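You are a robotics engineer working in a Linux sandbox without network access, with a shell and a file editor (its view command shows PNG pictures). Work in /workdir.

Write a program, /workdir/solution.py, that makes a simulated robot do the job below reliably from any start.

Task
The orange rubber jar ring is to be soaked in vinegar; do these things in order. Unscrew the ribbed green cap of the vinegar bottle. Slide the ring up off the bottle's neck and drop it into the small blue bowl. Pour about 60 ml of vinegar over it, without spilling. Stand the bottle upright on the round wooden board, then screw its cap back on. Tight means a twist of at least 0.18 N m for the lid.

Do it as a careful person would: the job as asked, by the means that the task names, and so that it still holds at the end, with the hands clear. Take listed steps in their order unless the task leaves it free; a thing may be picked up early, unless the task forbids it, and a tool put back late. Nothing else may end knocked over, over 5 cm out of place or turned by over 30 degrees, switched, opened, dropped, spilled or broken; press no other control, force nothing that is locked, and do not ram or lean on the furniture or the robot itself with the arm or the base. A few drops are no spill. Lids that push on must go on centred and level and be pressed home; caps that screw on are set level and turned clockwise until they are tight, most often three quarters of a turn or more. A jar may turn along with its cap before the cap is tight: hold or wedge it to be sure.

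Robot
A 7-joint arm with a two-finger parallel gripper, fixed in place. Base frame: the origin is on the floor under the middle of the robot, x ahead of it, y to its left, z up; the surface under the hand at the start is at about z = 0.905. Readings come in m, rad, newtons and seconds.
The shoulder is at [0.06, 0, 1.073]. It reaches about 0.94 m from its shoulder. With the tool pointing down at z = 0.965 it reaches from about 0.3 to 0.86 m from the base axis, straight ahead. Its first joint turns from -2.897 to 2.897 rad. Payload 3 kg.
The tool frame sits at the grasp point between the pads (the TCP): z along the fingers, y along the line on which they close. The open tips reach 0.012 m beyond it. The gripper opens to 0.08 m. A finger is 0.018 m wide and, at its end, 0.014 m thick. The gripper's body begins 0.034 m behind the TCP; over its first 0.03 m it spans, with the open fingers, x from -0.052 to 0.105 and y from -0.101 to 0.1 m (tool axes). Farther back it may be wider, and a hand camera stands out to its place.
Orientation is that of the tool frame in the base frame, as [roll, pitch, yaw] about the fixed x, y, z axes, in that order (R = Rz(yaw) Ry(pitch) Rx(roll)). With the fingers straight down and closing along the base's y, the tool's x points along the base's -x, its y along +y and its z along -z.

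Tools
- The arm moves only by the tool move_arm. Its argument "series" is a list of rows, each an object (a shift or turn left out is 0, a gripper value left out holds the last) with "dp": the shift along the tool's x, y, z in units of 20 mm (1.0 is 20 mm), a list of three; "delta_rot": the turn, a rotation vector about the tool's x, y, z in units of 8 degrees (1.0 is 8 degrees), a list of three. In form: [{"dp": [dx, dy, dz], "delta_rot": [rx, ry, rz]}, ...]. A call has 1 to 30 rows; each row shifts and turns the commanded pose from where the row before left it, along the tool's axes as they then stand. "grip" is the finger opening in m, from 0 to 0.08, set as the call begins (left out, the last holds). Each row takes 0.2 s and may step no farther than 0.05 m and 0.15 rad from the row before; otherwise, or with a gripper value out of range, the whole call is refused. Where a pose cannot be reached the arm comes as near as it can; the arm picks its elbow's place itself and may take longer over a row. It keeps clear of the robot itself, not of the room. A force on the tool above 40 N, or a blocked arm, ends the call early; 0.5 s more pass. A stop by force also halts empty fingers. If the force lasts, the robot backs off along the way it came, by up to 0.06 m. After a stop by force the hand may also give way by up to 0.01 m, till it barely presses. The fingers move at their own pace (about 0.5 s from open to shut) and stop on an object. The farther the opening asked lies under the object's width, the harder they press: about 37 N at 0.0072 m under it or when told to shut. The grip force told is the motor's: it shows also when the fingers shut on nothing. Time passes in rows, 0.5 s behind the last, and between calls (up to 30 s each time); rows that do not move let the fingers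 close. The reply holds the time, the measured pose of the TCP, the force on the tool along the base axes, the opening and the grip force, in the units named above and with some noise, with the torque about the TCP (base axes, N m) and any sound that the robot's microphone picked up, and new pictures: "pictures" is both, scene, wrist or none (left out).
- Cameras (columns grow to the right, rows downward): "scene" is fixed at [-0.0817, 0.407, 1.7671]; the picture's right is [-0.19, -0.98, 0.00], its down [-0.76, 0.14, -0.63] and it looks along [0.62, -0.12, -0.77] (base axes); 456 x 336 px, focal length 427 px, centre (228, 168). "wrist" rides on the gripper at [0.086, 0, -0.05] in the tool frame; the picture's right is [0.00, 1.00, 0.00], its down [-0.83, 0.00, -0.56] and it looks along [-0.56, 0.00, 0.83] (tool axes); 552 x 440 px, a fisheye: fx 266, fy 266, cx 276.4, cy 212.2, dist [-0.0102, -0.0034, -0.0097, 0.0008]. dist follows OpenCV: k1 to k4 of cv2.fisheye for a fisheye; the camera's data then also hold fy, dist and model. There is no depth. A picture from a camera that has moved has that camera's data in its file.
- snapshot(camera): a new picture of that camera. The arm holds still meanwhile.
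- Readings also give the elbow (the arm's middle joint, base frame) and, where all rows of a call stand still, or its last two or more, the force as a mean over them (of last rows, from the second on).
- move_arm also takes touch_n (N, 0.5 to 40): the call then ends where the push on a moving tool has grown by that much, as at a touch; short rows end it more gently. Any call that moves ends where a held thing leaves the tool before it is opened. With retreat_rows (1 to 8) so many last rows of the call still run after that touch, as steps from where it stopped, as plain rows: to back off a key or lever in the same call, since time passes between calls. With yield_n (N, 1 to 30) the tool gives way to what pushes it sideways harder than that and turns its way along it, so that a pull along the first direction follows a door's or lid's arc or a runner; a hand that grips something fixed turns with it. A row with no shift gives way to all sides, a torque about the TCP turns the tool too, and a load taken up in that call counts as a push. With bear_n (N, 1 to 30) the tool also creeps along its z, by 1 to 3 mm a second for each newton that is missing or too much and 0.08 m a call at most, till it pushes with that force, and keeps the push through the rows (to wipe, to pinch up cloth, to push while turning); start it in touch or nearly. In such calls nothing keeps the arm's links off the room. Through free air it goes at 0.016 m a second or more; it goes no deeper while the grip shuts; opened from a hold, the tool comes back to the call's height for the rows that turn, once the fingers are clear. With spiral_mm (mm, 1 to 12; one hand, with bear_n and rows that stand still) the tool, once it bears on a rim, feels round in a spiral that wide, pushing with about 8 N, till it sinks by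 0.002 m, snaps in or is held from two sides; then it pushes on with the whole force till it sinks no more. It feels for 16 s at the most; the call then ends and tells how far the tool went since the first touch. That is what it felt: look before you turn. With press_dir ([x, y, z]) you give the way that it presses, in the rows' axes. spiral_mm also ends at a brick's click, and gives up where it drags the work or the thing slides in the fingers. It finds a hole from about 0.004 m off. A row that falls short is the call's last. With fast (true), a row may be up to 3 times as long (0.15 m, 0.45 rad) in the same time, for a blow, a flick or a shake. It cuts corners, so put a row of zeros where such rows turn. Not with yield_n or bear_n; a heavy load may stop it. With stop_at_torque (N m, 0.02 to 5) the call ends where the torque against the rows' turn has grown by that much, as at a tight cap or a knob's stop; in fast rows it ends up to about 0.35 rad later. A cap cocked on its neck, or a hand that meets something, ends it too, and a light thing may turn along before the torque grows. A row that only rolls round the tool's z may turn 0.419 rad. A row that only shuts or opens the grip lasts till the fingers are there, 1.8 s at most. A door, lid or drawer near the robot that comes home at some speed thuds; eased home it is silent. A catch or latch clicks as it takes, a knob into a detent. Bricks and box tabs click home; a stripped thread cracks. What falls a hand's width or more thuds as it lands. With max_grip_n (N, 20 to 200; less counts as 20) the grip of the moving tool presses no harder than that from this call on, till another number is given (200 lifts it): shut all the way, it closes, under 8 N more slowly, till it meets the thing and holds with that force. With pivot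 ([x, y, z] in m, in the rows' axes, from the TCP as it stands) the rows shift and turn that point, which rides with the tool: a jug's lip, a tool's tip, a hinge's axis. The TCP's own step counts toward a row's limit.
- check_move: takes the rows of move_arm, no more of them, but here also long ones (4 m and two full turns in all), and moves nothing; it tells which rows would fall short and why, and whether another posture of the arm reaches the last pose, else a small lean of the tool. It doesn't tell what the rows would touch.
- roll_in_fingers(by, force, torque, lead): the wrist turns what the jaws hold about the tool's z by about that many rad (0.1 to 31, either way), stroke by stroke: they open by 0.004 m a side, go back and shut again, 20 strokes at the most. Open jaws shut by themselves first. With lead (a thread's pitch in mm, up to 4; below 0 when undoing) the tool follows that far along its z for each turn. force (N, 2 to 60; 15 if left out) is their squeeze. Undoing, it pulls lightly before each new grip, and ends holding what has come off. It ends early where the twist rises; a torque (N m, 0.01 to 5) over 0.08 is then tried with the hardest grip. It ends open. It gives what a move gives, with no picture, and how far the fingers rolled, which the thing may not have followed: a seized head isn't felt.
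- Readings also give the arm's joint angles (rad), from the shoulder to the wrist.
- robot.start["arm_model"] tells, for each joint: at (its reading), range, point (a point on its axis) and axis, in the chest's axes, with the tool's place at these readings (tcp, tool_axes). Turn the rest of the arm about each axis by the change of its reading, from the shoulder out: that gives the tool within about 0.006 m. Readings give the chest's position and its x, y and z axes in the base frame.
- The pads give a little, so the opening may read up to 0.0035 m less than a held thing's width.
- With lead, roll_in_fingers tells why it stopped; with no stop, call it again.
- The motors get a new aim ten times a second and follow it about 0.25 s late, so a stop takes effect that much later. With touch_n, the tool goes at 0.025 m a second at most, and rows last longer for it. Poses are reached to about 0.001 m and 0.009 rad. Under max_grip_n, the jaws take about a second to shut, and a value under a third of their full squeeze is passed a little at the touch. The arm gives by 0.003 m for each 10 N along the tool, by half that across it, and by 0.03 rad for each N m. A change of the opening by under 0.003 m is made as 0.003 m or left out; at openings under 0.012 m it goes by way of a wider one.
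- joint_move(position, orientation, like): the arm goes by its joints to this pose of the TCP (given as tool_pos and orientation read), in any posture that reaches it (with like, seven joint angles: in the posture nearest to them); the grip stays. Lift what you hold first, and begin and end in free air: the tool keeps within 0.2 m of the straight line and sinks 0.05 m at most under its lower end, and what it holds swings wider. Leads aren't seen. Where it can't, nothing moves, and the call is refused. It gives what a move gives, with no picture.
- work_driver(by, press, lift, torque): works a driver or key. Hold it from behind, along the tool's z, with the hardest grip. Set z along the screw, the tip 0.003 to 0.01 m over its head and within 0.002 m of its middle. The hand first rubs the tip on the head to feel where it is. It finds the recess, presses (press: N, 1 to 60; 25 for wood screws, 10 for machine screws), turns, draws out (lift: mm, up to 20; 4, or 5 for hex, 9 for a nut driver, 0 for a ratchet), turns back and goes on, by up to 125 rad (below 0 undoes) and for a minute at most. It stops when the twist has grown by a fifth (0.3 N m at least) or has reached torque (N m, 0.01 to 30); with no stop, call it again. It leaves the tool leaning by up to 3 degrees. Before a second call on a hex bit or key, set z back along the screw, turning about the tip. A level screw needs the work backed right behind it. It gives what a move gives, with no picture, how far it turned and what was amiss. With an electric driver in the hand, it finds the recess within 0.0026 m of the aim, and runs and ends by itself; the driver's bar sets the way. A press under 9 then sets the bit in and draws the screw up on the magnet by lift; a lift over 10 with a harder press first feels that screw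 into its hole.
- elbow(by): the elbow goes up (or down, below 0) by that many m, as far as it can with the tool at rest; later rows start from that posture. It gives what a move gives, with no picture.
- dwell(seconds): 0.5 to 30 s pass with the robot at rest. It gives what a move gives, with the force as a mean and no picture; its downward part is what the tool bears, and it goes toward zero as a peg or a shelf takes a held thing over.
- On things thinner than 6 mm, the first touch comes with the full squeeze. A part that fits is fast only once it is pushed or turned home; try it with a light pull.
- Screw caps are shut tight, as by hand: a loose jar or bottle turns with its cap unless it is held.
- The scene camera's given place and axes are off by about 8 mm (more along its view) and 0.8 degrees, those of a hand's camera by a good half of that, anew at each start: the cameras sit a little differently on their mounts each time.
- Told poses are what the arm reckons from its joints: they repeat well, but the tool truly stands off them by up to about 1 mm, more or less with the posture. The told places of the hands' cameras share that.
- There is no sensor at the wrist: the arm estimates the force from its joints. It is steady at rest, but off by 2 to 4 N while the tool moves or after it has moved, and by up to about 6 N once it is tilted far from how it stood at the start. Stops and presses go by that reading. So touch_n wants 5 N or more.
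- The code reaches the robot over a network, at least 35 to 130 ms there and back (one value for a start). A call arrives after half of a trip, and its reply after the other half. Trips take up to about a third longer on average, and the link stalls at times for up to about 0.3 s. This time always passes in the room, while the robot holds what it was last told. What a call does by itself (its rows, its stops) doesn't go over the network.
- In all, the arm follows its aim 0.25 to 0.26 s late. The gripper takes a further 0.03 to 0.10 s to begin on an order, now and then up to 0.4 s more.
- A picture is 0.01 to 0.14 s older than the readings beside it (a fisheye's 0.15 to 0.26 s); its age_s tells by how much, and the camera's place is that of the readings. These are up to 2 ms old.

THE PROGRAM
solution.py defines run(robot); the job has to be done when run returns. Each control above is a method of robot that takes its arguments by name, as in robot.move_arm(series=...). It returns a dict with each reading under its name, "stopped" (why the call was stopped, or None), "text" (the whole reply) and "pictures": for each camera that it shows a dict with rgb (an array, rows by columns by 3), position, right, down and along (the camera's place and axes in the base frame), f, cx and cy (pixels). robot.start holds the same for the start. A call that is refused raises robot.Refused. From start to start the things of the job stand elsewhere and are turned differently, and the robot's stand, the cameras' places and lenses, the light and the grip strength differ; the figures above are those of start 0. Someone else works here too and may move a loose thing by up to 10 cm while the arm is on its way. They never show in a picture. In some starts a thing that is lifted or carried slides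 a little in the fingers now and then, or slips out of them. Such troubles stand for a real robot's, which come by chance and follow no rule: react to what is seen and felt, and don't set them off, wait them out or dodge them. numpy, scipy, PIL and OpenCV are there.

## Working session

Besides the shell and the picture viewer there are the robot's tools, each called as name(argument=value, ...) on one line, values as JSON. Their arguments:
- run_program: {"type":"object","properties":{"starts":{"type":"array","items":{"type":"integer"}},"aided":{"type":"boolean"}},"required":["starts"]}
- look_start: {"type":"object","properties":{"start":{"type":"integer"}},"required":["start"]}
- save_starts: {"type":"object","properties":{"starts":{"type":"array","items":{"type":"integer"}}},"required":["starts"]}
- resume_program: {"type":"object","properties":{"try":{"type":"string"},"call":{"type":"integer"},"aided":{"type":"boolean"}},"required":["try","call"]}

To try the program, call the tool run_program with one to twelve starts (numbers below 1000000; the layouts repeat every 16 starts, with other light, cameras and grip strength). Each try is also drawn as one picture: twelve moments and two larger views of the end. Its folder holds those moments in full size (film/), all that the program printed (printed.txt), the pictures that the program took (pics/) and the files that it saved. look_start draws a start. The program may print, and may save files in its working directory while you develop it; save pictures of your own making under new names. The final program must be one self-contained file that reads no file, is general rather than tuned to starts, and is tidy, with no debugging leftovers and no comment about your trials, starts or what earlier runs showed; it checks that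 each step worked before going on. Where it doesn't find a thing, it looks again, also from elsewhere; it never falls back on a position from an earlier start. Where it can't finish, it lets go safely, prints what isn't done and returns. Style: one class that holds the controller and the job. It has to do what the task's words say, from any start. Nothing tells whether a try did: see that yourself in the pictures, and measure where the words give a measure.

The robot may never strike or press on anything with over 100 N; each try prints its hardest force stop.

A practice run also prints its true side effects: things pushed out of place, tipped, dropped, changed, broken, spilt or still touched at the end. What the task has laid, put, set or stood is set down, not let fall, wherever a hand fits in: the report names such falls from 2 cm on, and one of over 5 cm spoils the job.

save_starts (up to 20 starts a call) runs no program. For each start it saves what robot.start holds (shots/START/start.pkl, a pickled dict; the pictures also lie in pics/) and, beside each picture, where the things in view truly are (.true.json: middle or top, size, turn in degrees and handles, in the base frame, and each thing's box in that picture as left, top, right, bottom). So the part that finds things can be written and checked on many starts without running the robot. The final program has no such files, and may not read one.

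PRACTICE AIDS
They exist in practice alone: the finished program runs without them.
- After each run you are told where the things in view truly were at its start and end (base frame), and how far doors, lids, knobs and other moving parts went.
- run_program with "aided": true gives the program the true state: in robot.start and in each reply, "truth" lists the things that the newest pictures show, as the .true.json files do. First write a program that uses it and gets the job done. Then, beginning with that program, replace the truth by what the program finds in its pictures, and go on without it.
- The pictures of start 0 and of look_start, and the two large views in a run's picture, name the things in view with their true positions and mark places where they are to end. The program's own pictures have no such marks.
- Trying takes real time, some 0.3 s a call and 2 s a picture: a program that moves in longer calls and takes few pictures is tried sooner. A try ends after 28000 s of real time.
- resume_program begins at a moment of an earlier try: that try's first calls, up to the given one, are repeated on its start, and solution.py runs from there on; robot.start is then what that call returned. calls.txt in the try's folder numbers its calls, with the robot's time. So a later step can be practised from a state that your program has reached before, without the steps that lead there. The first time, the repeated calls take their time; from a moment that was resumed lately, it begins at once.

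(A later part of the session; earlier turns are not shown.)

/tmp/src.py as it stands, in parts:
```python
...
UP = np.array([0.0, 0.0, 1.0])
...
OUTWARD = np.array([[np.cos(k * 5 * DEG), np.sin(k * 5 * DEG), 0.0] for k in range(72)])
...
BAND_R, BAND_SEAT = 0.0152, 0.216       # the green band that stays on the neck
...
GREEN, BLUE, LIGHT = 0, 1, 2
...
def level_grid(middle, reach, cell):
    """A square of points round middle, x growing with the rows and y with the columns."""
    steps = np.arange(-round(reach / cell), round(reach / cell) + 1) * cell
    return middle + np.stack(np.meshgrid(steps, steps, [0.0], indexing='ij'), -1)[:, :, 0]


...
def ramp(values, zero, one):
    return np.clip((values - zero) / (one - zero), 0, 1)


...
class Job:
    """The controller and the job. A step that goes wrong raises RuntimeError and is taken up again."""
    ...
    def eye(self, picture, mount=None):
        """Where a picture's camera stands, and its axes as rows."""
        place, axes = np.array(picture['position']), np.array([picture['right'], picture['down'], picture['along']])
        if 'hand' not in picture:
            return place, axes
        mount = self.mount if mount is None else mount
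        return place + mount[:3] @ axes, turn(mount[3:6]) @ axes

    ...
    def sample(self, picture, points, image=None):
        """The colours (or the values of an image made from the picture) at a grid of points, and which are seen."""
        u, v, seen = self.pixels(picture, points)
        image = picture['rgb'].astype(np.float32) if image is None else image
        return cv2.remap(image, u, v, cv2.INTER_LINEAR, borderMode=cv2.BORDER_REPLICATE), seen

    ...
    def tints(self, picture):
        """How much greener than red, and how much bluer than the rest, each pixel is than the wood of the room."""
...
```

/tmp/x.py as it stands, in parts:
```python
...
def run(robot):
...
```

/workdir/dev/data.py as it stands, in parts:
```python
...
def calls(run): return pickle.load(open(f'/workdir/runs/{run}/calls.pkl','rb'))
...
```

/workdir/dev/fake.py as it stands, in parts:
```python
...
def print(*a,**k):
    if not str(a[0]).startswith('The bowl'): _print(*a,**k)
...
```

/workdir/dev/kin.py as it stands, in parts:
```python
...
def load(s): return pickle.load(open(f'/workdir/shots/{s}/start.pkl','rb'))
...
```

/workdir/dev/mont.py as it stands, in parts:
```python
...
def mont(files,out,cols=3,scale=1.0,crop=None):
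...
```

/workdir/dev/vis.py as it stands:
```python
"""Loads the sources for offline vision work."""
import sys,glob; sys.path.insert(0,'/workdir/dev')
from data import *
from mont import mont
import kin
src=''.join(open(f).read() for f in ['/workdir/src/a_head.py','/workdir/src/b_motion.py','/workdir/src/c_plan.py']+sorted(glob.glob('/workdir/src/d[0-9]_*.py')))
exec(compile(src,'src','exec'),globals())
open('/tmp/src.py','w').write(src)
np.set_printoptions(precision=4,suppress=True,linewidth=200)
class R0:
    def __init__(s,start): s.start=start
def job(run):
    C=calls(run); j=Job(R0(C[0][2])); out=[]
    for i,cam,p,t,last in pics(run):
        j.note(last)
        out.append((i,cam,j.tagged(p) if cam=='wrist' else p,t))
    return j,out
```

View /tmp/v.png

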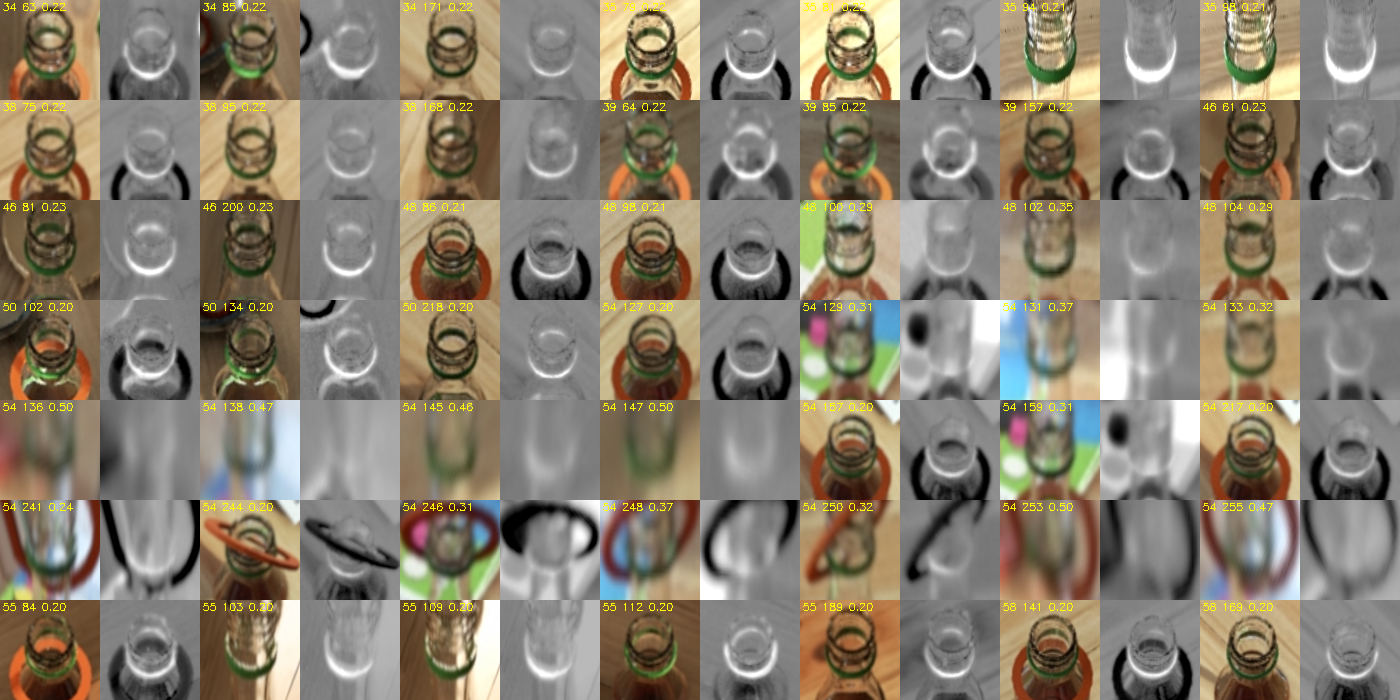

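```bash
cd /workdir; cat > dev/t_band4.py <<'E'
import sys; sys.path.insert(0,'/workdir/dev')
from db import *
D=pickle.load(open('/tmp/band.pkl','rb')); j=Job(R0(calls('026_start54')[0][2]))
def band(p,middle,reach,cell,R,side,lo,hi,f0):
    grid=level_grid(middle,reach+0.03,cell); t,seen=j.sample(p,grid,j.tints(p)); ray=grid-j.eye(p)[0]
    seen&=np.hypot(ray[...,0],ray[...,1])<-2.5*ray[...,2]
    green=np.where(seen,t[...,GREEN],np.nan).astype(np.float32)
    toward=-ray[...,:2]/np.linalg.norm(ray[...,:2],axis=2,keepdims=True)
    fit=tot=0
    for out in OUTWARD[::3,:2]:
        inner,line,outer=(cv2.warpAffine(green,np.column_stack([np.eye(2),-out[::-1]*(R+s)/cell]),green.shape) for s in(-side,0,side))
        w=ramp(toward@out,f0,f0+0.4); ridge=line-np.maximum(inner,outer)
        fit=fit+w*np.nan_to_num(ramp(ridge,lo,hi)); tot=tot+w*np.isfinite(ridge)
    m=round(0.03/cell)
    return (fit/(tot+3))[m:-m,m:-m]
for R,side,lo,hi,f0,cell in [(0.0148,0.004,0.02,0.15,-0.3,0.001),(0.0148,0.004,0.05,0.2,-0.3,0.001),(0.0148,0.005,0.03,0.15,-0.5,0.001),(0.0148,0.005,0.05,0.2,-0.5,0.002)]:
    rows=[]
    for run,i,p,b,ring,j.mount,j.wood,by in D:
        s=band(p,b+UP*BAND_SEAT,0.14,cell,R,side,lo,hi,f0); g=level_grid(b,0.14,cell); d=np.linalg.norm(g-b,axis=2)
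        k=np.where(d<0.008,s,0).argmax()
        rows.append((np.linalg.norm(j.eye(p)[0]-b-0.216*UP),s[d<0.006].max(),s[d>0.012].max(),d.flat[k]*1000,int(run[-2:]),i))
    a=np.array(rows); print(R,side,lo,hi,f0,cell)
    for lo_,hi_ in((0,0.25),(0.25,0.4),(0.4,1)):
        m=a[(a[:,0]>lo_)&(a[:,0]<hi_)]; print('   n',len(m),'true',np.sort(m[:,1])[:8].round(2),'false',np.sort(m[:,2])[-4:].round(2),'err',np.percentile(m[:,3],[50,90]).round(1),m[np.argsort(m[:,1])[:3],4:].ravel())
E
python3 dev/t_band4.py
```

```text
0.0148 0.004 0.02 0.15 -0.3 0.001
   n 80 true [0.52 0.56 0.6  0.61 0.61 0.65 0.67 0.68] false [0.55 0.55 0.56 0.61] err [1.  2.2] [ 54. 244.  54. 241.  55. 109.]
   n 10 true [0.14 0.15 0.21 0.32 0.34 0.37 0.4  0.42] false [0.43 0.44 0.45 0.52] err [2.2 4.2] [ 54. 129.  54. 159.  54. 131.]
   n 6 true [0.03 0.05 0.08 0.1  0.15 0.16] false [0.17 0.32 0.35 0.46] err [4.2 6.1] [ 54. 138.  54. 255.  54. 136.]
0.0148 0.004 0.05 0.2 -0.3 0.001
   n 80 true [0.42 0.45 0.53 0.54 0.55 0.59 0.61 0.62] false [0.45 0.49 0.52 0.58] err [1.  2.2] [ 54. 241.  54. 244.  34. 171.]
   n 10 true [0.06 0.07 0.09 0.18 0.27 0.29 0.29 0.31] false [0.37 0.37 0.41 0.46] err [2.1 4.5] [ 54. 129.  54. 159.  54. 131.]
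   n 6 true [0.   0.01 0.04 0.06 0.07 0.08] false [0.13 0.21 0.25 0.39] err [3.9 6.1] [ 54. 138.  54. 255.  54. 136.]
0.0148 0.005 0.03 0.15 -0.5 0.001
   n 80 true [0.51 0.56 0.56 0.56 0.61 0.62 0.63 0.63] false [0.57 0.58 0.6  0.6 ] err [1.  2.2] [ 54. 244.  55. 109.  54. 241.]
   n 10 true [0.19 0.22 0.27 0.32 0.34 0.41 0.44 0.49] false [0.48 0.51 0.55 0.56] err [2.7 5.8] [ 54. 129.  54. 159.  54. 131.]
   n 6 true [0.04 0.06 0.12 0.14 0.21 0.23] false [0.24 0.4  0.45 0.45] err [4.6 6.3] [ 54. 138.  54. 255.  54. 136.]
0.0148 0.005 0.05 0.2 -0.5 0.002
   n 80 true [0.34 0.39 0.44 0.46 0.48 0.49 0.51 0.51] false [0.5  0.53 0.54 0.6 ] err [0. 2.] [ 54. 241.  54. 244.  34. 171.]
   n 10 true [0.08 0.09 0.13 0.14 0.24 0.27 0.29 0.3 ] false [0.36 0.37 0.38 0.44] err [3.4 4.7] [ 54. 129.  54. 159.  54. 131.]
   n 6 true [0.   0.01 0.05 0.07 0.1  0.1 ] false [0.2  0.25 0.28 0.39] err [4.2 5.4] [ 54. 138.  54. 255.  54. 136.]
```

```bash
cd /workdir; cat > dev/t_band5.py <<'E'
exec(open('/workdir/dev/t_band4.py').read().split('for R,side')[0])
ims=[];rows=[]
for run,i,p,b,ring,j.mount,j.wood,by in D:
    if np.linalg.norm(j.eye(p)[0]-b-0.216*UP)>0.25: continue
    s=band(p,b+UP*BAND_SEAT,0.14,0.001,0.0148,0.004,0.03,0.17,-0.3); g=level_grid(b,0.14,0.001); d=np.linalg.norm(g-b,axis=2)
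    k=np.where(d>0.012,s,0).argmax(); f=g.reshape(-1,3)[k]
    rows.append((s.flat[k],s[d<0.006].max(),d.flat[k],run,i))
    c,_=j.sample(p,level_grid(f+UP*BAND_SEAT,0.04,0.0005)); im=c[...,::-1].clip(0,255).astype(np.uint8).copy(); cv2.circle(im,(80,80),30,(255,0,255),1)
    cv2.putText(im,'%s %d %.2f/%.2f'%(run[-2:],i,s.flat[k],s[d<0.006].max()),(2,10),0,0.4,(0,255,255),1); ims.append(im)
o=np.argsort([-r[0] for r in rows]); print(np.array([rows[k][:3] for k in o]).T.round(2))
mont([ims[k] for k in o[:16]],'/tmp/v.png',8)
E
python3 dev/t_band5.py
```

```text
[[0.6  0.54 0.51 0.51 0.5  0.5  0.49 0.47 0.47 0.47 0.46 0.46 0.45 0.44 0.44 0.44 0.44 0.43 0.43 0.43 0.43 0.43 0.43 0.43 0.43 0.42 0.41 0.41 0.41 0.41 0.4  0.4  0.4  0.4  0.4  0.4  0.4  0.4  0.39
  0.39 0.39 0.39 0.39 0.38 0.38 0.38 0.38 0.38 0.37 0.37 0.37 0.37 0.37 0.37 0.36 0.36 0.36 0.35 0.35 0.35 0.35 0.34 0.33 0.33 0.33 0.32 0.31 0.31 0.31 0.31 0.3  0.29 0.29 0.28 0.28 0.27 0.26 0.23
  0.21 0.2 ]
 [0.8  0.81 0.81 0.81 0.72 0.78 0.76 0.81 0.81 0.79 0.79 0.81 0.7  0.78 0.81 0.8  0.77 0.7  0.74 0.8  0.58 0.5  0.81 0.8  0.81 0.81 0.81 0.78 0.81 0.81 0.81 0.73 0.76 0.81 0.63 0.81 0.81 0.8  0.81
  0.81 0.81 0.5  0.74 0.71 0.78 0.7  0.65 0.81 0.76 0.81 0.81 0.81 0.66 0.66 0.68 0.75 0.81 0.73 0.8  0.81 0.81 0.63 0.76 0.75 0.8  0.81 0.81 0.7  0.81 0.75 0.58 0.79 0.79 0.81 0.71 0.81 0.81 0.58
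  0.74 0.73]
 [0.14 0.09 0.1  0.05 0.09 0.09 0.08 0.06 0.04 0.09 0.13 0.09 0.02 0.08 0.09 0.08 0.17 0.08 0.12 0.13 0.09 0.03 0.09 0.03 0.07 0.03 0.07 0.06 0.02 0.03 0.09 0.08 0.03 0.03 0.09 0.03 0.06 0.12 0.08
  0.02 0.03 0.16 0.1  0.02 0.04 0.16 0.16 0.06 0.03 0.03 0.15 0.06 0.16 0.04 0.08 0.1  0.09 0.03 0.04 0.08 0.13 0.07 0.05 0.07 0.06 0.03 0.13 0.03 0.03 0.14 0.08 0.07 0.14 0.14 0.03 0.06 0.03 0.03
  0.06 0.03]]
```

View /tmp/v.png

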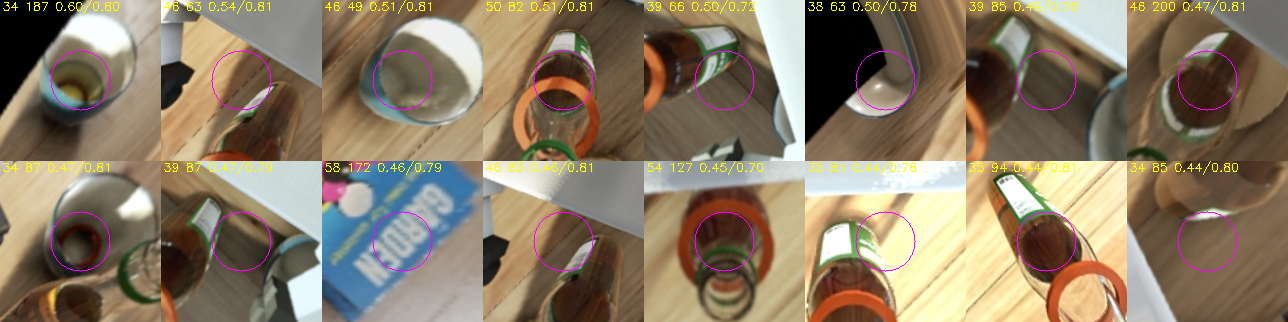

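```bash
cd /workdir; wc -l src/*.py; cat src/a_head.py src/b_motion.py
```

```text
  143 src/a_head.py
   94 src/b_motion.py
  157 src/c_plan.py
  144 src/d1_camera.py
   61 src/d2_things.py
  153 src/d3_find.py
  471 src/e_job.py
    3 src/f_tail.py
   95 src/z_dev.py
 1321 total
"""Soaks a jar ring in vinegar.

The robot unscrews the bottle's cap, slides the ring off the neck into the bowl, pours 60 ml over it,
stands the bottle on the board and screws the cap back on. Lengths are in metres, angles in radians.
"""
import itertools

import cv2
import numpy as np
from scipy.optimize import least_squares
from scipy.spatial import cKDTree
from scipy.spatial.transform import Rotation

UP = np.array([0.0, 0.0, 1.0])
DEG = np.pi / 180
OUTWARD = np.array([[np.cos(k * 5 * DEG), np.sin(k * 5 * DEG), 0.0] for k in range(72)])

# The things of the job. Heights count from what the thing stands on.
TABLE_GUESS = 0.905
BOTTLE_R, BOTTLE_H, SHOULDER_H = 0.033, 0.233, 0.175
BAND_R, BAND_SEAT = 0.0152, 0.216       # the green band that stays on the neck
CAP_R, CAP_H, CAP_SEAT = 0.016, 0.018, 0.218
RING_R, RING_HOLE_R, RING_SEAT = 0.030, 0.023, 0.1725
BOWL_R, BOWL_H = 0.065, 0.066
BOARD_R, BOARD_H = 0.075, 0.014

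# Vinegar in the bowl: its amount in ml, the radius and height of its edge, and how much it yellows the bowl's floor.
FILLS = np.array([(0, 0.0, 0.009, 0.0), (3, 0.026, 0.012, 0.07), (15, 0.0345, 0.0166, 0.22), (35, 0.0404, 0.0212, 0.33),
                  (58, 0.0441, 0.0255, 0.43), (74, 0.0464, 0.0281, 0.5), (98, 0.049, 0.0315, 0.59),
                  (141, 0.0518, 0.0371, 0.75)]).T

# The hand as spheres in the tool frame: x, y, z, radius.
FINGER_SPHERES = [(0, y, z, 0.012) for y in (-0.047, 0.047) for z in (0.0, -0.02)]
HAND_SPHERES = [(0, y, -0.068, 0.035) for y in (-0.068, -0.025, 0.025, 0.068)] + [
    (0.045, 0, -0.07, 0.033), (0.083, 0, -0.062, 0.027), (0, 0, -0.13, 0.055), (0, 0, -0.19, 0.055),
    (0, 0, -0.25, 0.055)]

# Round parts: the tint that shows them, the slope of a faint edge, and whether the tint rises outward at each radius.
GREEN, BLUE, LIGHT = 0, 1, 2
CIRCLES = {
    'ring': (GREEN, 25.0, {RING_R: 1, RING_HOLE_R: -1}),
    'band': (GREEN, 40.0, {0.0165: -1, 0.013: 1}),
    'bowl': (BLUE, 12.0, {BOWL_R + 0.001: -1}),
    'board': (LIGHT, 10.0, {BOARD_R: -1}),
}

ENOUGH = {'cap': 0.5, 'ring': 0.35, 'band': 0.36, 'bowl': 0.42, 'board': 0.3}   # the least fit that counts as seen

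GRASP_H = 0.115         # where the fingers take the bottle's body
GRASP_BACK = 0.003      # how far short of the bottle's axis they stay
RING_GRIP = 0.0375      # the opening that holds the ring once it gives
THREAD_RISE = 0.003     # how far the cap rises on its thread
HARD, GENTLE = 33.5, 12.0   # presses on the cap in N; the hard one keeps the bottle's foot from turning
STIFFNESS = 4500.0      # N per m, no less than the arm's
LEANS = ((0, 0, 200), (10, 180, 140), (18, 180, 130), (18, 180, 100), (30, 0, 100), (38, 0, 100), (38, 0, 80),
         (45, 0, 80), (45, 0, 60), (45, 0, 45))     # ways to hold the cap: tilt, roll and stroke in degrees
LEAST_WIDTH = {'cap': 0.014, 'bottle': 0.05}
WANTED_ML = 60.0
READY_TIP, FIRST_TIP, LAST_TIP = 60 * DEG, 69 * DEG, 97 * DEG   # the brim-full bottle begins to run after the second


def turn(vector):
    """The rotation matrix of a rotation vector."""
    return Rotation.from_rotvec(vector).as_matrix()


def unturn(matrix):
    """The rotation vector of a rotation matrix."""
    return Rotation.from_matrix(matrix).as_rotvec()


def way(heading):
    """The level unit vector with this heading."""
    return np.array([np.cos(heading), np.sin(heading), 0.0])


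def attitude(heading, tilt, roll=0.0):
    """Tool axes whose z leans by tilt from straight down toward heading; at roll 0 the camera is on top."""
    z = way(heading) * np.sin(tilt) - UP * np.cos(tilt)
    x = way(heading) * np.cos(tilt) + UP * np.sin(tilt)
    return np.column_stack([x, np.cross(z, x), z]) @ turn([0, 0, roll])


def cap_hold(tilt):
    """How high over the cap's lower edge a hand of this tilt takes it, so that the fingertips stay above that edge."""
    return 0.012 * np.cos(tilt) + 0.009 * np.sin(tilt) + 0.0025


def roll_pitch_yaw(matrix):
    """Angles about the fixed axes, well defined also for a level tool."""
    yaw = np.arctan2(matrix[1, 0], matrix[0, 0]) if np.hypot(matrix[0, 0], matrix[1, 0]) > 1e-6 else 0.0
    rest = turn([0, 0, -yaw]) @ matrix
    return [float(np.arctan2(-rest[1, 2], rest[1, 1])), float(np.arctan2(-rest[2, 0], rest[0, 0])), float(yaw)]


def between(start, end, step, swing):
    """The poses after start on the straight way to end, at most step and swing apart."""
    (p0, r0), (p1, r1) = start, end
    spin = unturn(r0.T @ r1)
    count = max(1, int(np.ceil(max(np.linalg.norm(p1 - p0) / step, np.linalg.norm(spin) / swing) - 1e-9)))
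    return [(p0 + (p1 - p0) * k / count, r0 @ turn(spin * k / count)) for k in range(1, count + 1)]


def at(place, height):
    """The point at this height over a place."""
    return np.array([place[0], place[1], height])


def level_grid(middle, reach, cell):
    """A square of points round middle, x growing with the rows and y with the columns."""
    steps = np.arange(-round(reach / cell), round(reach / cell) + 1) * cell
    return middle + np.stack(np.meshgrid(steps, steps, [0.0], indexing='ij'), -1)[:, :, 0]


def level_hit(origins, rays, height):
    """Where rays meet the level plane at this height."""
    return origins + rays * ((height - origins[..., 2]) / rays[..., 2])[..., None]


def ramp(values, zero, one):
    return np.clip((values - zero) / (one - zero), 0, 1)


def blur(image, sigma):
    return cv2.GaussianBlur(image, (0, 0), sigma)


def apart(a, b):
    """The level distance between two places."""
    return float(np.hypot(a[0] - b[0], a[1] - b[1]))


def shifted(lines, count):
    """Each line's values so many places farther out."""
    return lines[:, np.clip(np.arange(lines.shape[1]) + count, 0, lines.shape[1] - 1)]


def green_edge(colours, tints, cell):
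    """Along each line, how much like the outer edge of something green each place is."""
    step, gap = max(1, round(0.0004 / cell)), max(1, round(0.0013 / cell))
    change = np.linalg.norm(shifted(colours, step) - shifted(colours, -step), axis=2)
    change *= np.clip((shifted(tints[..., 0], -gap) - shifted(tints[..., 0], gap) - 0.1) / 0.25, 0, 1)
    return change / np.maximum(change.max(1, keepdims=True), 10)


class Job:
    """The controller and the job. A step that goes wrong raises RuntimeError and is taken up again."""

    def __init__(self, robot):
        self.robot = robot
        self.load_arm(robot.start)
        self.note(robot.start)
        self.aim = (self.p, self.r)     # the pose last commanded
        self.table = TABLE_GUESS
        self.mount = np.zeros(6)        # how far the wrist camera sits off its told pose
        self.scene_error = np.zeros(3)  # how far off the scene camera sees things on the table
        self.wood = {}                  # the tints of wood, for each camera
        self.place = {}                 # where the foot of each thing was last seen
        self.bare = np.empty((0, 3))    # places on the bare table
        self.tall = None                # places where other things rise high over it
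        self.marks = ('cap', 'ring')    # the parts by which the bottle is known now
        self.held = None
        self.lean = None                # how the hand takes the cap: tilt, roll, stroke
        self.swung = 0.0                # how much of the stroke is used up
        self.ring_off = False
        self.dry_tint = None            # the tint of the bowl's floor before the pour
        self.tip = FIRST_TIP            # how far the bottle has been tipped

    # ------------------------------------------------------------------ moving

    def note(self, reply):
        self.reply = reply
        self.p = np.array(reply['tool_pos'])
        self.r = Rotation.from_euler('xyz', reply['orientation']).as_matrix()
        self.q = np.array(reply['joint angles'])
        self.width = reply['grip_width']
        return reply

    def follow(self, poses, **options):
        """Runs the tool through these poses, a row for each, and tells whether it got to the last one."""
        for first in range(0, len(poses), 30):
            rows = []
            for p, r in poses[first:first + 30]:
                rows.append({'dp': (self.aim[1].T @ (p - self.aim[0]) / 0.02).tolist(),
                             'delta_rot': (unturn(self.aim[1].T @ r) / (8 * DEG)).tolist()})
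                self.aim = (p, r)
            reply = self.note(self.robot.move_arm(series=rows, **options))
            stop = reply['stopped'] or ('out of reach' if 'out of reach' in reply['text'] else '')
            if stop:
                touched = 'as much as was asked' in stop
                self.aim = (self.p, self.aim[1] if touched else self.r)
                if touched or (self.held == 'ring' and 'left the tool' in stop):
                    return False
                raise RuntimeError(f'the arm was stopped: {stop}')
            if self.held in LEAST_WIDTH and self.width < LEAST_WIDTH[self.held]:
                raise RuntimeError(f'the {self.held} left the fingers')
        return True

    def go(self, *poses, step=0.04, swing=0.14, **options):
        """Goes through poses that may lie far apart, on straight lines."""
        return self.follow([pose for a, b in zip((self.aim, *poses), poses) for pose in between(a, b, step, swing)],
                           **options)

    def shift(self, vector, **options):
        return self.go((self.aim[0] + vector, self.aim[1]), **options)

    def go_exactly(self, pose):
        """Goes to a pose in free air and takes up what the arm is left short of it."""
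        self.go(pose, step=0.02)
        if np.linalg.norm(self.p - pose[0]) > 0.0006:
            self.aim = (self.p, self.aim[1])
            self.go(pose, step=0.02)

    def lower(self, depth, newtons=6):
        """Goes slowly down, this far at most, and tells whether it ended at a touch."""
        return not self.shift(-depth * UP, touch_n=newtons)

    def grip(self, opening):
        self.follow([self.aim], grip=opening)
        return self.width

    def travel(self, paths, meant=()):
        """Goes to the first pose of the best of these paths and gives its index, or None if none will do."""
        chosen = self.choose(paths, meant)
        if chosen is None:
            return None
        index, route = chosen
        ps, rs, _, _ = self.forward(route)
        ps[-1], rs[-1] = paths[index][0]
        for q, p, r in zip(route, ps, rs):
            self.note(self.robot.joint_move(position=p.tolist(), orientation=roll_pitch_yaw(r), like=q.tolist()))
            self.aim = (p, r)
            if self.reply['stopped']:
                self.aim = (self.p, self.r)
                raise RuntimeError(f'the arm was stopped: {self.reply["stopped"]}')
        return index
```

```bash
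cd /workdir; cat src/c_plan.py src/d1_camera.py src/d2_things.py
```

```text
    # ------------------------------------------------------------------ kinematics and planning

    def load_arm(self, start):
        model, chest = start['arm_model'], np.array(start['chest position'])
        self.rest = np.array(model['at'])
        self.limits = np.array(model['range']).T
        self.pivots = np.array(model['point']) + chest
        self.axes = np.array(model['axis']) / np.linalg.norm(model['axis'], axis=1)[:, None]
        self.rest_p = np.array(model['tcp']) + chest
        self.rest_r = turn(unturn(np.array(model['tool_axes']).T))
        self.shoulder = self.pivots[1]

    def bearing(self, place):
        return np.arctan2(place[1] - self.shoulder[1], place[0] - self.shoulder[0])

    def forward(self, q):
        """Tool positions, tool axes, joint points and joint axes for a stack of postures."""
        rot, shift = np.tile(np.eye(3), (len(q), 1, 1)), np.zeros((len(q), 3))
        points, axes = np.empty((len(q), 7, 3)), np.empty((len(q), 7, 3))
        for i in range(7):
            points[:, i], axes[:, i] = rot @ self.pivots[i] + shift, rot @ self.axes[i]
            cross = np.cross(np.eye(3), self.axes[i])
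            angle = (q[:, i] - self.rest[i])[:, None, None]
            rot = rot @ (np.eye(3) + np.sin(angle) * cross + (1 - np.cos(angle)) * (cross @ cross))
            shift = points[:, i] - rot @ self.pivots[i]
        return rot @ self.rest_p + shift, rot @ self.rest_r, points, axes

    def solve(self, q, p, r, rounds):
        """Least-change inverse kinematics for a stack of poses: postures, errors left and dexterity."""
        for k in range(rounds + 1):
            now_p, now_r, points, axes = self.forward(q)
            error = np.concatenate([p - now_p, 0.3 * unturn(r @ now_r.transpose(0, 2, 1))], 1)
            jacobian = np.concatenate([np.cross(axes, now_p[:, None] - points), 0.3 * axes], 2)
            square = jacobian.transpose(0, 2, 1) @ jacobian
            if k < rounds:
                change = (jacobian @ np.linalg.solve(square + 1e-4 * np.eye(6), error[..., None]))[..., 0]
                change *= np.minimum(1, 0.5 / (np.abs(change).max(1, keepdims=True) + 1e-9))
                q = np.clip(q + change, *self.limits)
        return q, np.linalg.norm(error, axis=1), np.sqrt(np.abs(np.linalg.eigvalsh(square)[:, 0]))

    def obstacles(self):
        """What stands on the table, as named upright cylinders: place, radius, top."""
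        shapes = {'bottle': [(BOTTLE_R, SHOULDER_H), (CAP_R, CAP_SEAT + CAP_H)], 'bowl': [(BOWL_R, BOWL_H)],
                  'board': [(BOARD_R, BOARD_H)], 'cap': [(CAP_R, CAP_H)], 'ring': []}
        return [(name, place, radius, place[2] + height) for name, place in self.place.items() if name != self.held
                for radius, height in shapes[name]]

    def held_spheres(self):
        if self.held == 'bottle':
            return ([(h - GRASP_H, 0, GRASP_BACK, BOTTLE_R) for h in (0.03, 0.07, 0.11, 0.14)]
                    + [(h - GRASP_H, 0, GRASP_BACK, 0.02) for h in (0.18, 0.22)])
        return {'cap': [(0, 0, 0.004, 0.02)], 'ring': [(0, 0, 0, 0.038)]}.get(self.held, [])

    def clearance(self, q, meant=()):
        """The least gap of arm, hand and held thing for a stack of postures.

        The hand may come close to what is named in meant; the arm never may.
        """
        p, r, points, axes = self.forward(q)
        tips = np.array(FINGER_SPHERES + self.held_spheres())
        hand = np.vstack([tips, HAND_SPHERES])
        elbow, wrist = points[:, 3], points[:, 4]
        arm = np.stack([elbow, (elbow + wrist) / 2, wrist + 0.05 * axes[:, 5], wrist - 0.05 * axes[:, 5]], 1)
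        centres = np.concatenate([p[:, None] + hand[:, :3] @ r.transpose(0, 2, 1), arm], 1)
        radii = np.concatenate([hand[:, 3], [0.09, 0.075, 0.068, 0.068]])
        gaps = centres[..., 2] - radii - self.table
        if 'table' in meant:
            gaps[:, :len(tips)] = 1.0
        for name, place, radius, top in self.obstacles():
            side = np.linalg.norm(centres[..., :2] - place[:2], axis=-1) - radius
            gap = np.hypot(np.maximum(side, 0), np.maximum(centres[..., 2] - top, 0)) - radii
            if name in meant:
                gap[:, :len(tips) + 6] = 1.0
            gaps = np.minimum(gaps, gap)
        if self.tall is not None:
            # Stereo places these less surely, so they make a way dear long before they bar it.
            gap = self.tall.query(centres)[0] - radii - 0.015
            gaps = np.minimum(gaps, 0.012 + np.maximum(0.5 * gap, 0.1 * gap))
        return gaps.min(1)

    def seeds(self, place):
        bearing = self.bearing(place)
        return np.array([self.q] + [[bearing - 0.5 * swivel, 0.4, swivel, 1.6, forearm, 1.4, hand]
                                    for swivel in (-0.8, 0.0, 0.8) for forearm in (-1.4, 0.0, 1.4)
                                    for hand in (-2.6, -0.8, 1.0)])

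    def rate(self, paths, meant=()):
        """Ranks the ways to run through any of these equally long lists of poses.

        Gives (cost, index of the path, first posture, last posture), cheapest first.
        """
        seeds = self.seeds(paths[0][0][0])
        ps = np.array([[p for p, _ in path] for path in paths])
        rs = np.array([[r for _, r in path] for path in paths])
        index = np.repeat(np.arange(len(paths)), len(seeds))
        first, error, _ = self.solve(np.tile(seeds, (len(paths), 1)), ps[index, 0], rs[index, 0], 16)
        keep = error < 1e-3
        first, index = first[keep], index[keep]
        q, cost = first, np.zeros(len(first))
        for k in range(ps.shape[1]):
            if not len(q):
                return []
            q, error, dexterity = self.solve(q, ps[index, k], rs[index, k], 3)
            room = np.minimum(q - self.limits[0], self.limits[1] - q)
            room[:, 3] = np.minimum(room[:, 3], q[:, 3] - 0.5)
            gap = self.clearance(q, meant)
            elbow = self.forward(q)[2][:, 3, 2] - self.shoulder[2]
            cost = np.maximum(cost, 2 * np.exp(-room / 0.15).sum(1) + 3 * np.exp(-np.maximum(gap, 0) / 0.02)
                              + 0.04 / (dexterity + 1e-3) + 0.5 * np.exp(-elbow / 0.1) + 3 * np.maximum(0, -0.3 - q[:, 1]))
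            keep = (error < 1e-3) & (room.min(1) > 0.08) & (gap > 0.008) & (q[:, 1] > -0.75) & (elbow > 0.05)
            q, first, index, cost = q[keep], first[keep], index[keep], cost[keep]
        return [(cost[i], index[i], first[i], q[i]) for i in np.argsort(cost)]

    def raised(self, q, rise):
        """The posture near q that holds the tool so much higher and a little nearer."""
        p, r, _, _ = self.forward(q[None])
        return self.solve(q[None], p + rise * (UP - 0.3 * way(self.bearing(p[0]))), r, 8)[0][0]

    def leg(self, start, goal, least_gap):
        """The stops of a clear move by the joints from start to goal, or None."""
        line = np.linspace(start, goal, 25)
        ps, rs, _, _ = self.forward(line)
        if self.clearance(line).min() < least_gap or (self.held == 'bottle' and rs[:, 2, 0].min() < np.cos(20 * DEG)):
            return None
        for stops in ([24], [12, 24], [6, 12, 18, 24]):
            parts = [ps[a:b + 1] for a, b in zip([0] + stops, stops)]
            if all(np.linalg.norm(part - np.linspace(part[0], part[-1], len(part)), axis=1).max() < 0.15
                   and part[:, 2].min() > min(part[0, 2], part[-1, 2]) - 0.035 for part in parts):
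                return list(line[stops])
        return None

    def route(self, start, goal):
        """Postures that lead from start to goal clear of everything, going higher where they must, or None."""
        least_gap = min(0.03, self.clearance(np.array([start, goal])).min() - 0.003)
        for rises in ({}, {0.5: 0.1}, {0: 0.2}, {1: 0.2}, {0.5: 0.22}, {0: 0.2, 1: 0.2},
                      {0: 0.2, 0.5: 0.3, 1: 0.2}):
            vias = [self.raised(start + share * (goal - start), rise) for share, rise in rises.items()]
            legs = [self.leg(a, b, least_gap) for a, b in zip([start] + vias, vias + [goal])]
            if all(legs):
                return np.array(sum(legs, []))
        return None

    def choose(self, paths, meant=()):
        """The best path that the arm can get to from where it is: its index and the route, or None.

        With the open bottle in the hand the forearm cannot roll over to the other side.
        """
        reluctance = 0.3 if self.held == 'bottle' else 0.1
        ranked = [(cost + reluctance * np.abs(first - self.q).max(), index, first)
                  for cost, index, first, _ in self.rate(paths, meant)
                  if self.held != 'bottle' or first[4] * self.q[4] > 0]
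        for _, index, first in sorted(ranked, key=lambda item: item[0])[:60]:
            route = self.route(self.q, first)
            if route is not None:
                return index, route
        return None


    # ------------------------------------------------------------------ cameras

    def look(self):
        """A new picture of the wrist camera, taken once the arm has settled."""
        self.follow([self.aim] * 2, pictures='wrist')
        return self.tagged(self.reply['pictures']['wrist'])

    def tagged(self, picture):
        """A wrist picture together with the hand's state, which tells what the hand hides in it."""
        return dict(picture, hand=(self.p, self.r, self.width))

    def eye(self, picture, mount=None):
        """Where a picture's camera stands, and its axes as rows."""
        place, axes = np.array(picture['position']), np.array([picture['right'], picture['down'], picture['along']])
        if 'hand' not in picture:
            return place, axes
        mount = self.mount if mount is None else mount
        return place + mount[:3] @ axes, turn(mount[3:6]) @ axes

    def pixels(self, picture, points):
        """Where points show in a picture, and whether they are in view and not behind the hand."""
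        place, axes = self.eye(picture)
        x, y, z = np.moveaxis((points - place) @ axes.T, -1, 0)
        if picture.get('model') == 'fisheye':
            off = np.hypot(x, y) + 1e-12
            angle = np.arctan2(off, z)
            scale = angle * np.polyval([*picture['dist'][::-1], 1], angle ** 2) / off
            seen = angle < 1.02
        else:
            scale, seen = 1 / np.maximum(z, 1e-3), z > 0
        u, v = picture['cx'] + picture['f'] * scale * x, picture['cy'] + picture.get('fy', picture['f']) * scale * y
        rows, columns = picture['rgb'].shape[:2]
        seen &= (u > 1) & (u < columns - 2) & (v > 1) & (v < rows - 2)
        if 'hand' in picture:
            p, r, width = picture['hand']
            origin, ray = (place - p) @ r, (points - place) @ r
            share = -origin[0] / np.minimum(ray[..., 0], -1e-6)
            side, ahead = np.abs(origin[1] + share * ray[..., 1]) - width / 2, origin[2] + share * ray[..., 2]
            seen &= ~((share < 1.1) & ((ahead < -0.022) | ((ahead < 0.022) & (side > -0.006) & (side < 0.036))))
        return u.astype(np.float32), v.astype(np.float32), seen

    def sample(self, picture, points, image=None):
        """The colours (or the values of an image made from the picture) at a grid of points, and which are seen."""
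        u, v, seen = self.pixels(picture, points)
        image = picture['rgb'].astype(np.float32) if image is None else image
        return cv2.remap(image, u, v, cv2.INTER_LINEAR, borderMode=cv2.BORDER_REPLICATE), seen

    def grain(self, picture, grid):
        """The fine pattern of what lies on a level grid, and where it is seen steeply enough."""
        grey, seen = self.sample(picture, grid, np.log(picture['rgb'].mean(2, dtype=np.float32) + 10))
        ray = grid - self.eye(picture)[0]
        seen &= np.hypot(ray[..., 0], ray[..., 1]) < -1.3 * ray[..., 2]
        fine = blur(grey, 1.0) - blur(grey, 4.0)
        return fine / np.sqrt(blur(fine ** 2, 8.0) + 0.006 ** 2), seen

    def matches(self, pictures, middle, reach):
        """Patches of the table that two of the pictures share: their indices, the two places and the sharpness."""
        cell, half = 0.0016, 14
        grid = level_grid(at(middle, self.table), 0.36, cell)
        slack = int(reach / cell) + 1
        grains = [self.grain(picture, grid) for picture in pictures]
        inner = [cv2.erode(seen.astype(np.uint8), np.ones((2 * half + 3,) * 2), borderValue=0) for _, seen in grains]
        stations = range(half + slack, len(grid) - half - slack, 22)
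        found = []
        for a, b in itertools.combinations(range(len(pictures)), 2):
            for i, j in itertools.product(stations, stations):
                if not (inner[a][i, j] and inner[b][i, j]):
                    continue
                patch = grains[a][0][i - half:i + half + 1, j - half:j + half + 1]
                wide = half + slack
                fit = cv2.matchTemplate(grains[b][0][i - wide:i + wide + 1, j - wide:j + wide + 1], patch,
                                        cv2.TM_CCOEFF_NORMED)
                row, column = np.unravel_index(fit.argmax(), fit.shape)
                if fit[row, column] < 0.7 or not (0 < row < 2 * slack and 0 < column < 2 * slack):
                    continue
                n = fit[row - 1:row + 2, column - 1:column + 2].astype(float)
                skew = (n[0, 2] + n[2, 0] - n[0, 0] - n[2, 2]) / 4
                bend = np.array([[2 * n[1, 1] - n[0, 1] - n[2, 1], skew], [skew, 2 * n[1, 1] - n[1, 0] - n[1, 2]]])
                bend += 1e-3 * np.eye(2)
                if np.linalg.eigvalsh(bend)[0] > 1e-3:
                    rest = np.linalg.solve(bend, [n[2, 1] - n[0, 1], n[1, 2] - n[1, 0]]) / 2
                    shift = (np.array([row, column]) - slack + np.clip(rest, -1, 1)) * cell
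                    found.append((a, b, grid[i, j], grid[i, j] + [*shift, 0], np.linalg.cholesky(bend / 0.2)))
        return found

    def calibrate(self, pictures, middle):
        """Finds how the wrist camera sits, and the table's height, by making the table's grain agree between views.

        Gives the places where it agrees, which are bare table, or None if they are too few.
        """
        usual, spread = np.append(np.zeros(6), TABLE_GUESS), np.array([0.008] * 3 + [0.01] * 4)
        for reach, scales in ((0.035, (0.006, 0.003, 0.0015)), (0.008, (0.001, 0.0006, 0.0006))):
            found = self.matches(pictures, middle, reach)
            if len(found) < 60:
                return None
            a, b, first, second, sharpness = (np.array(column) for column in zip(*found))
            places, axes = (np.array(column) for column in zip(*map(self.eye, pictures)))
            sight = np.einsum('nij,nj->ni', axes[a], first - places[a])

            def misfit(x):
                """How far each patch, carried from its first view to its second, lands from where it was found."""
                new_places, new_axes = (np.array(column) for column in zip(*(self.eye(each, x) for each in pictures)))
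                spot = level_hit(new_places[a], np.einsum('nij,ni->nj', new_axes[a], sight), x[6])
                ray = np.einsum('nij,nj->ni', (axes.transpose(0, 2, 1) @ new_axes)[b], spot - new_places[b])
                return np.einsum('nij,ni->nj', sharpness, (level_hit(places[b], ray, self.table) - second)[:, :2])

            x = np.append(self.mount, self.table)
            for scale in scales:
                weight = 0.3 / np.hypot(scale, np.linalg.norm(misfit(x), axis=1, keepdims=True) ** 2 / scale)
                x = least_squares(lambda x: np.append(weight * misfit(x), (x - usual) / spread), x, x_scale=spread,
                                  max_nfev=3).x
            agree = np.linalg.norm(misfit(x), axis=1) < 0.001
            self.mount, self.table = x[:6], x[6]
        return first[agree] if agree.sum() >= 50 else None

    def tall_things(self, pictures):
        """Places where something rises high over the table, by stereo along a row of side-looking pictures."""
        greys = [np.log(picture['rgb'].mean(2, dtype=np.float32) + 10) for picture in pictures]
        nearness = np.arange(0.2, 5.0, 0.09)
        found = []
        for k in range(len(pictures) - 1):
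            place = (self.eye(pictures[k])[0] + self.eye(pictures[k + 1])[0]) / 2
            along = self.eye(pictures[k])[1][2] + self.eye(pictures[k + 1])[1][2]
            rise, heading = np.meshgrid(np.arange(-0.6, 0.27, 0.005), np.arange(-0.6, 0.6, 0.005), indexing='ij')
            heading += np.arctan2(along[1], along[0])
            rays = np.dstack([np.cos(heading), np.sin(heading), rise])
            fits = []
            for near in nearness:
                (a, seen_a), (b, seen_b) = (self.sample(pictures[i], place + rays / near, greys[i]) for i in (k, k + 1))
                a, b = np.gradient(a, axis=1), np.gradient(b, axis=1)
                fits.append(2 * blur(a * b * (seen_a & seen_b), 2.5) / (blur(a * a + b * b, 2.5) + 0.03 ** 2))
            fits = np.array(fits)
            best = fits.argmax(0)
            rival = np.where(np.abs(np.arange(len(nearness))[:, None, None] - best) > 3, fits, 0).max(0)
            found.append((place + rays / nearness[best][..., None])[(fits.max(0) > 0.7) & (fits.max(0) > rival + 0.25)])
        points = np.concatenate(found)
        points = points[(points[:, 2] > self.table + 0.12) & (np.linalg.norm(points - self.shoulder, axis=1) < 1.2)]
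        cells, counts = np.unique(np.rint(points / 0.03), axis=0, return_counts=True)
        cells = cells[counts >= 12] * 0.03
        for place, radius in ((self.place['bottle'], 0.09), (pictures[0]['hand'][0], 0.25)):
            cells = cells[np.linalg.norm(cells[:, :2] - place[:2], axis=1) > radius]
        cells = cells[(np.linalg.norm(cells[:, None] - cells, axis=2) < 0.075).sum(1) >= 4]
        return cKDTree(cells) if len(cells) else None

    # ------------------------------------------------------------------ finding things

    def tints(self, picture):
        """How much greener than red, and how much bluer than the rest, each pixel is than the wood of the room."""
        if 'tints' not in picture:
            red, green, blue = np.moveaxis(picture['rgb'].astype(np.float32) + 12, -1, 0)
            tints = np.log(np.dstack([green / red, 2 * blue / (red + green), red + green + blue]))
            key = 'hand' in picture
            if key not in self.wood:
                woody = (red > 70) & (red < 255) & (tints[..., BLUE] < np.percentile(tints[red > 70, BLUE], 70))
                self.wood[key] = np.median(tints[woody], axis=0)
            picture['tints'] = tints - self.wood[key]
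        return picture['tints']

    def evidence(self, part, picture, middle, reach, cell):
        """Level maps round middle: how well a part fits at each place, and what share of it would be seen there."""
        radius = max(CIRCLES[part][2]) if part in CIRCLES else CAP_R
        margin = round((radius + 0.018) / cell)
        grid = level_grid(middle, (round(reach / cell) + margin) * cell, cell)
        tints, seen = self.sample(picture, grid, self.tints(picture))
        ray = grid - self.eye(picture)[0]
        seen &= np.hypot(ray[..., 0], ray[..., 1]) < -2.5 * ray[..., 2]
        offsets = level_grid(np.zeros(3), margin * cell, cell)
        distance = np.linalg.norm(offsets, axis=2) + 1e-9

        def mean(image, low, high, factor=1.0):
            zone = ramp(distance, low - cell, low) * ramp(distance, high + cell, high)
            total = cv2.filter2D(np.float32(image * seen), -1, np.float32(zone * factor / zone.sum()))
            return total[margin:-margin, margin:-margin]

        if part not in CIRCLES:
            green = ramp(tints[..., GREEN], 0.25, 0.5) * ramp(tints[..., BLUE], 0.6, 0.4)
            return mean(green, 0, 0.013) - mean(green, 0.026, 0.032), mean(1.0, 0, 0.013)
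        channel, faint, edges = CIRCLES[part]
        slope = np.gradient(blur(tints[..., channel], 0.7), cell)
        size = np.sqrt(slope[0] ** 2 + slope[1] ** 2 + faint ** 2)
        fit = sum(sense * mean(slope[k] / size, r, r, offsets[..., k] / distance) for r, sense in edges.items()
                  for k in (0, 1)) / len(edges)
        if part == 'board':
            # Wood on wood: its edge may run either way in the light, and its tint is the table's.
            slope, outward = (slope[0] + 1j * slope[1]) / size, (offsets[..., 0] + 1j * offsets[..., 1]) / distance
            fit = 0.3 * fit + 0.7 * sum(mean(take(slope ** 2), radius, radius, take(outward ** 2))
                                        for take in (np.real, np.imag))
            fit *= ramp(mean(tints[..., BLUE], 0.055, 0.07) - mean(tints[..., BLUE], 0.08, 0.09), 0.25, 0.08)
        return fit, mean(1.0, radius, radius)

    def outline(self, picture, place, radius, heights, reach):
        """Where near a place the outline of an upright green cylinder between these heights fits best."""
        facing = OUTWARD @ (self.eye(picture)[0] - place) > radius
        cell, slack = reach / 14, 0.001
        offsets = np.arange(-1.5 * reach - slack - 8 * cell, 1.5 * reach + slack + 8 * cell, cell)
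        points = place + UP * np.where(facing, *heights)[:, None, None] + OUTWARD[:, None] * (radius + offsets)[:, None]
        colours, seen = self.sample(picture, points)
        edges = green_edge(colours, self.sample(picture, points, self.tints(picture))[0], cell) * seen
        shifts = level_grid(np.zeros(3), reach, cell).reshape(-1, 3)
        growths = np.linspace(-slack, slack, 2 * int(slack / cell) + 1)
        index = np.rint(((shifts @ OUTWARD.T)[:, None] + growths[:, None] - offsets[0]) / cell).astype(int)
        score = edges[np.arange(len(OUTWARD)), index].mean(2)
        weight = np.maximum(score - 0.9 * score.max(), 1e-12).sum(1)
        return place + weight @ shifts / weight.sum()
```

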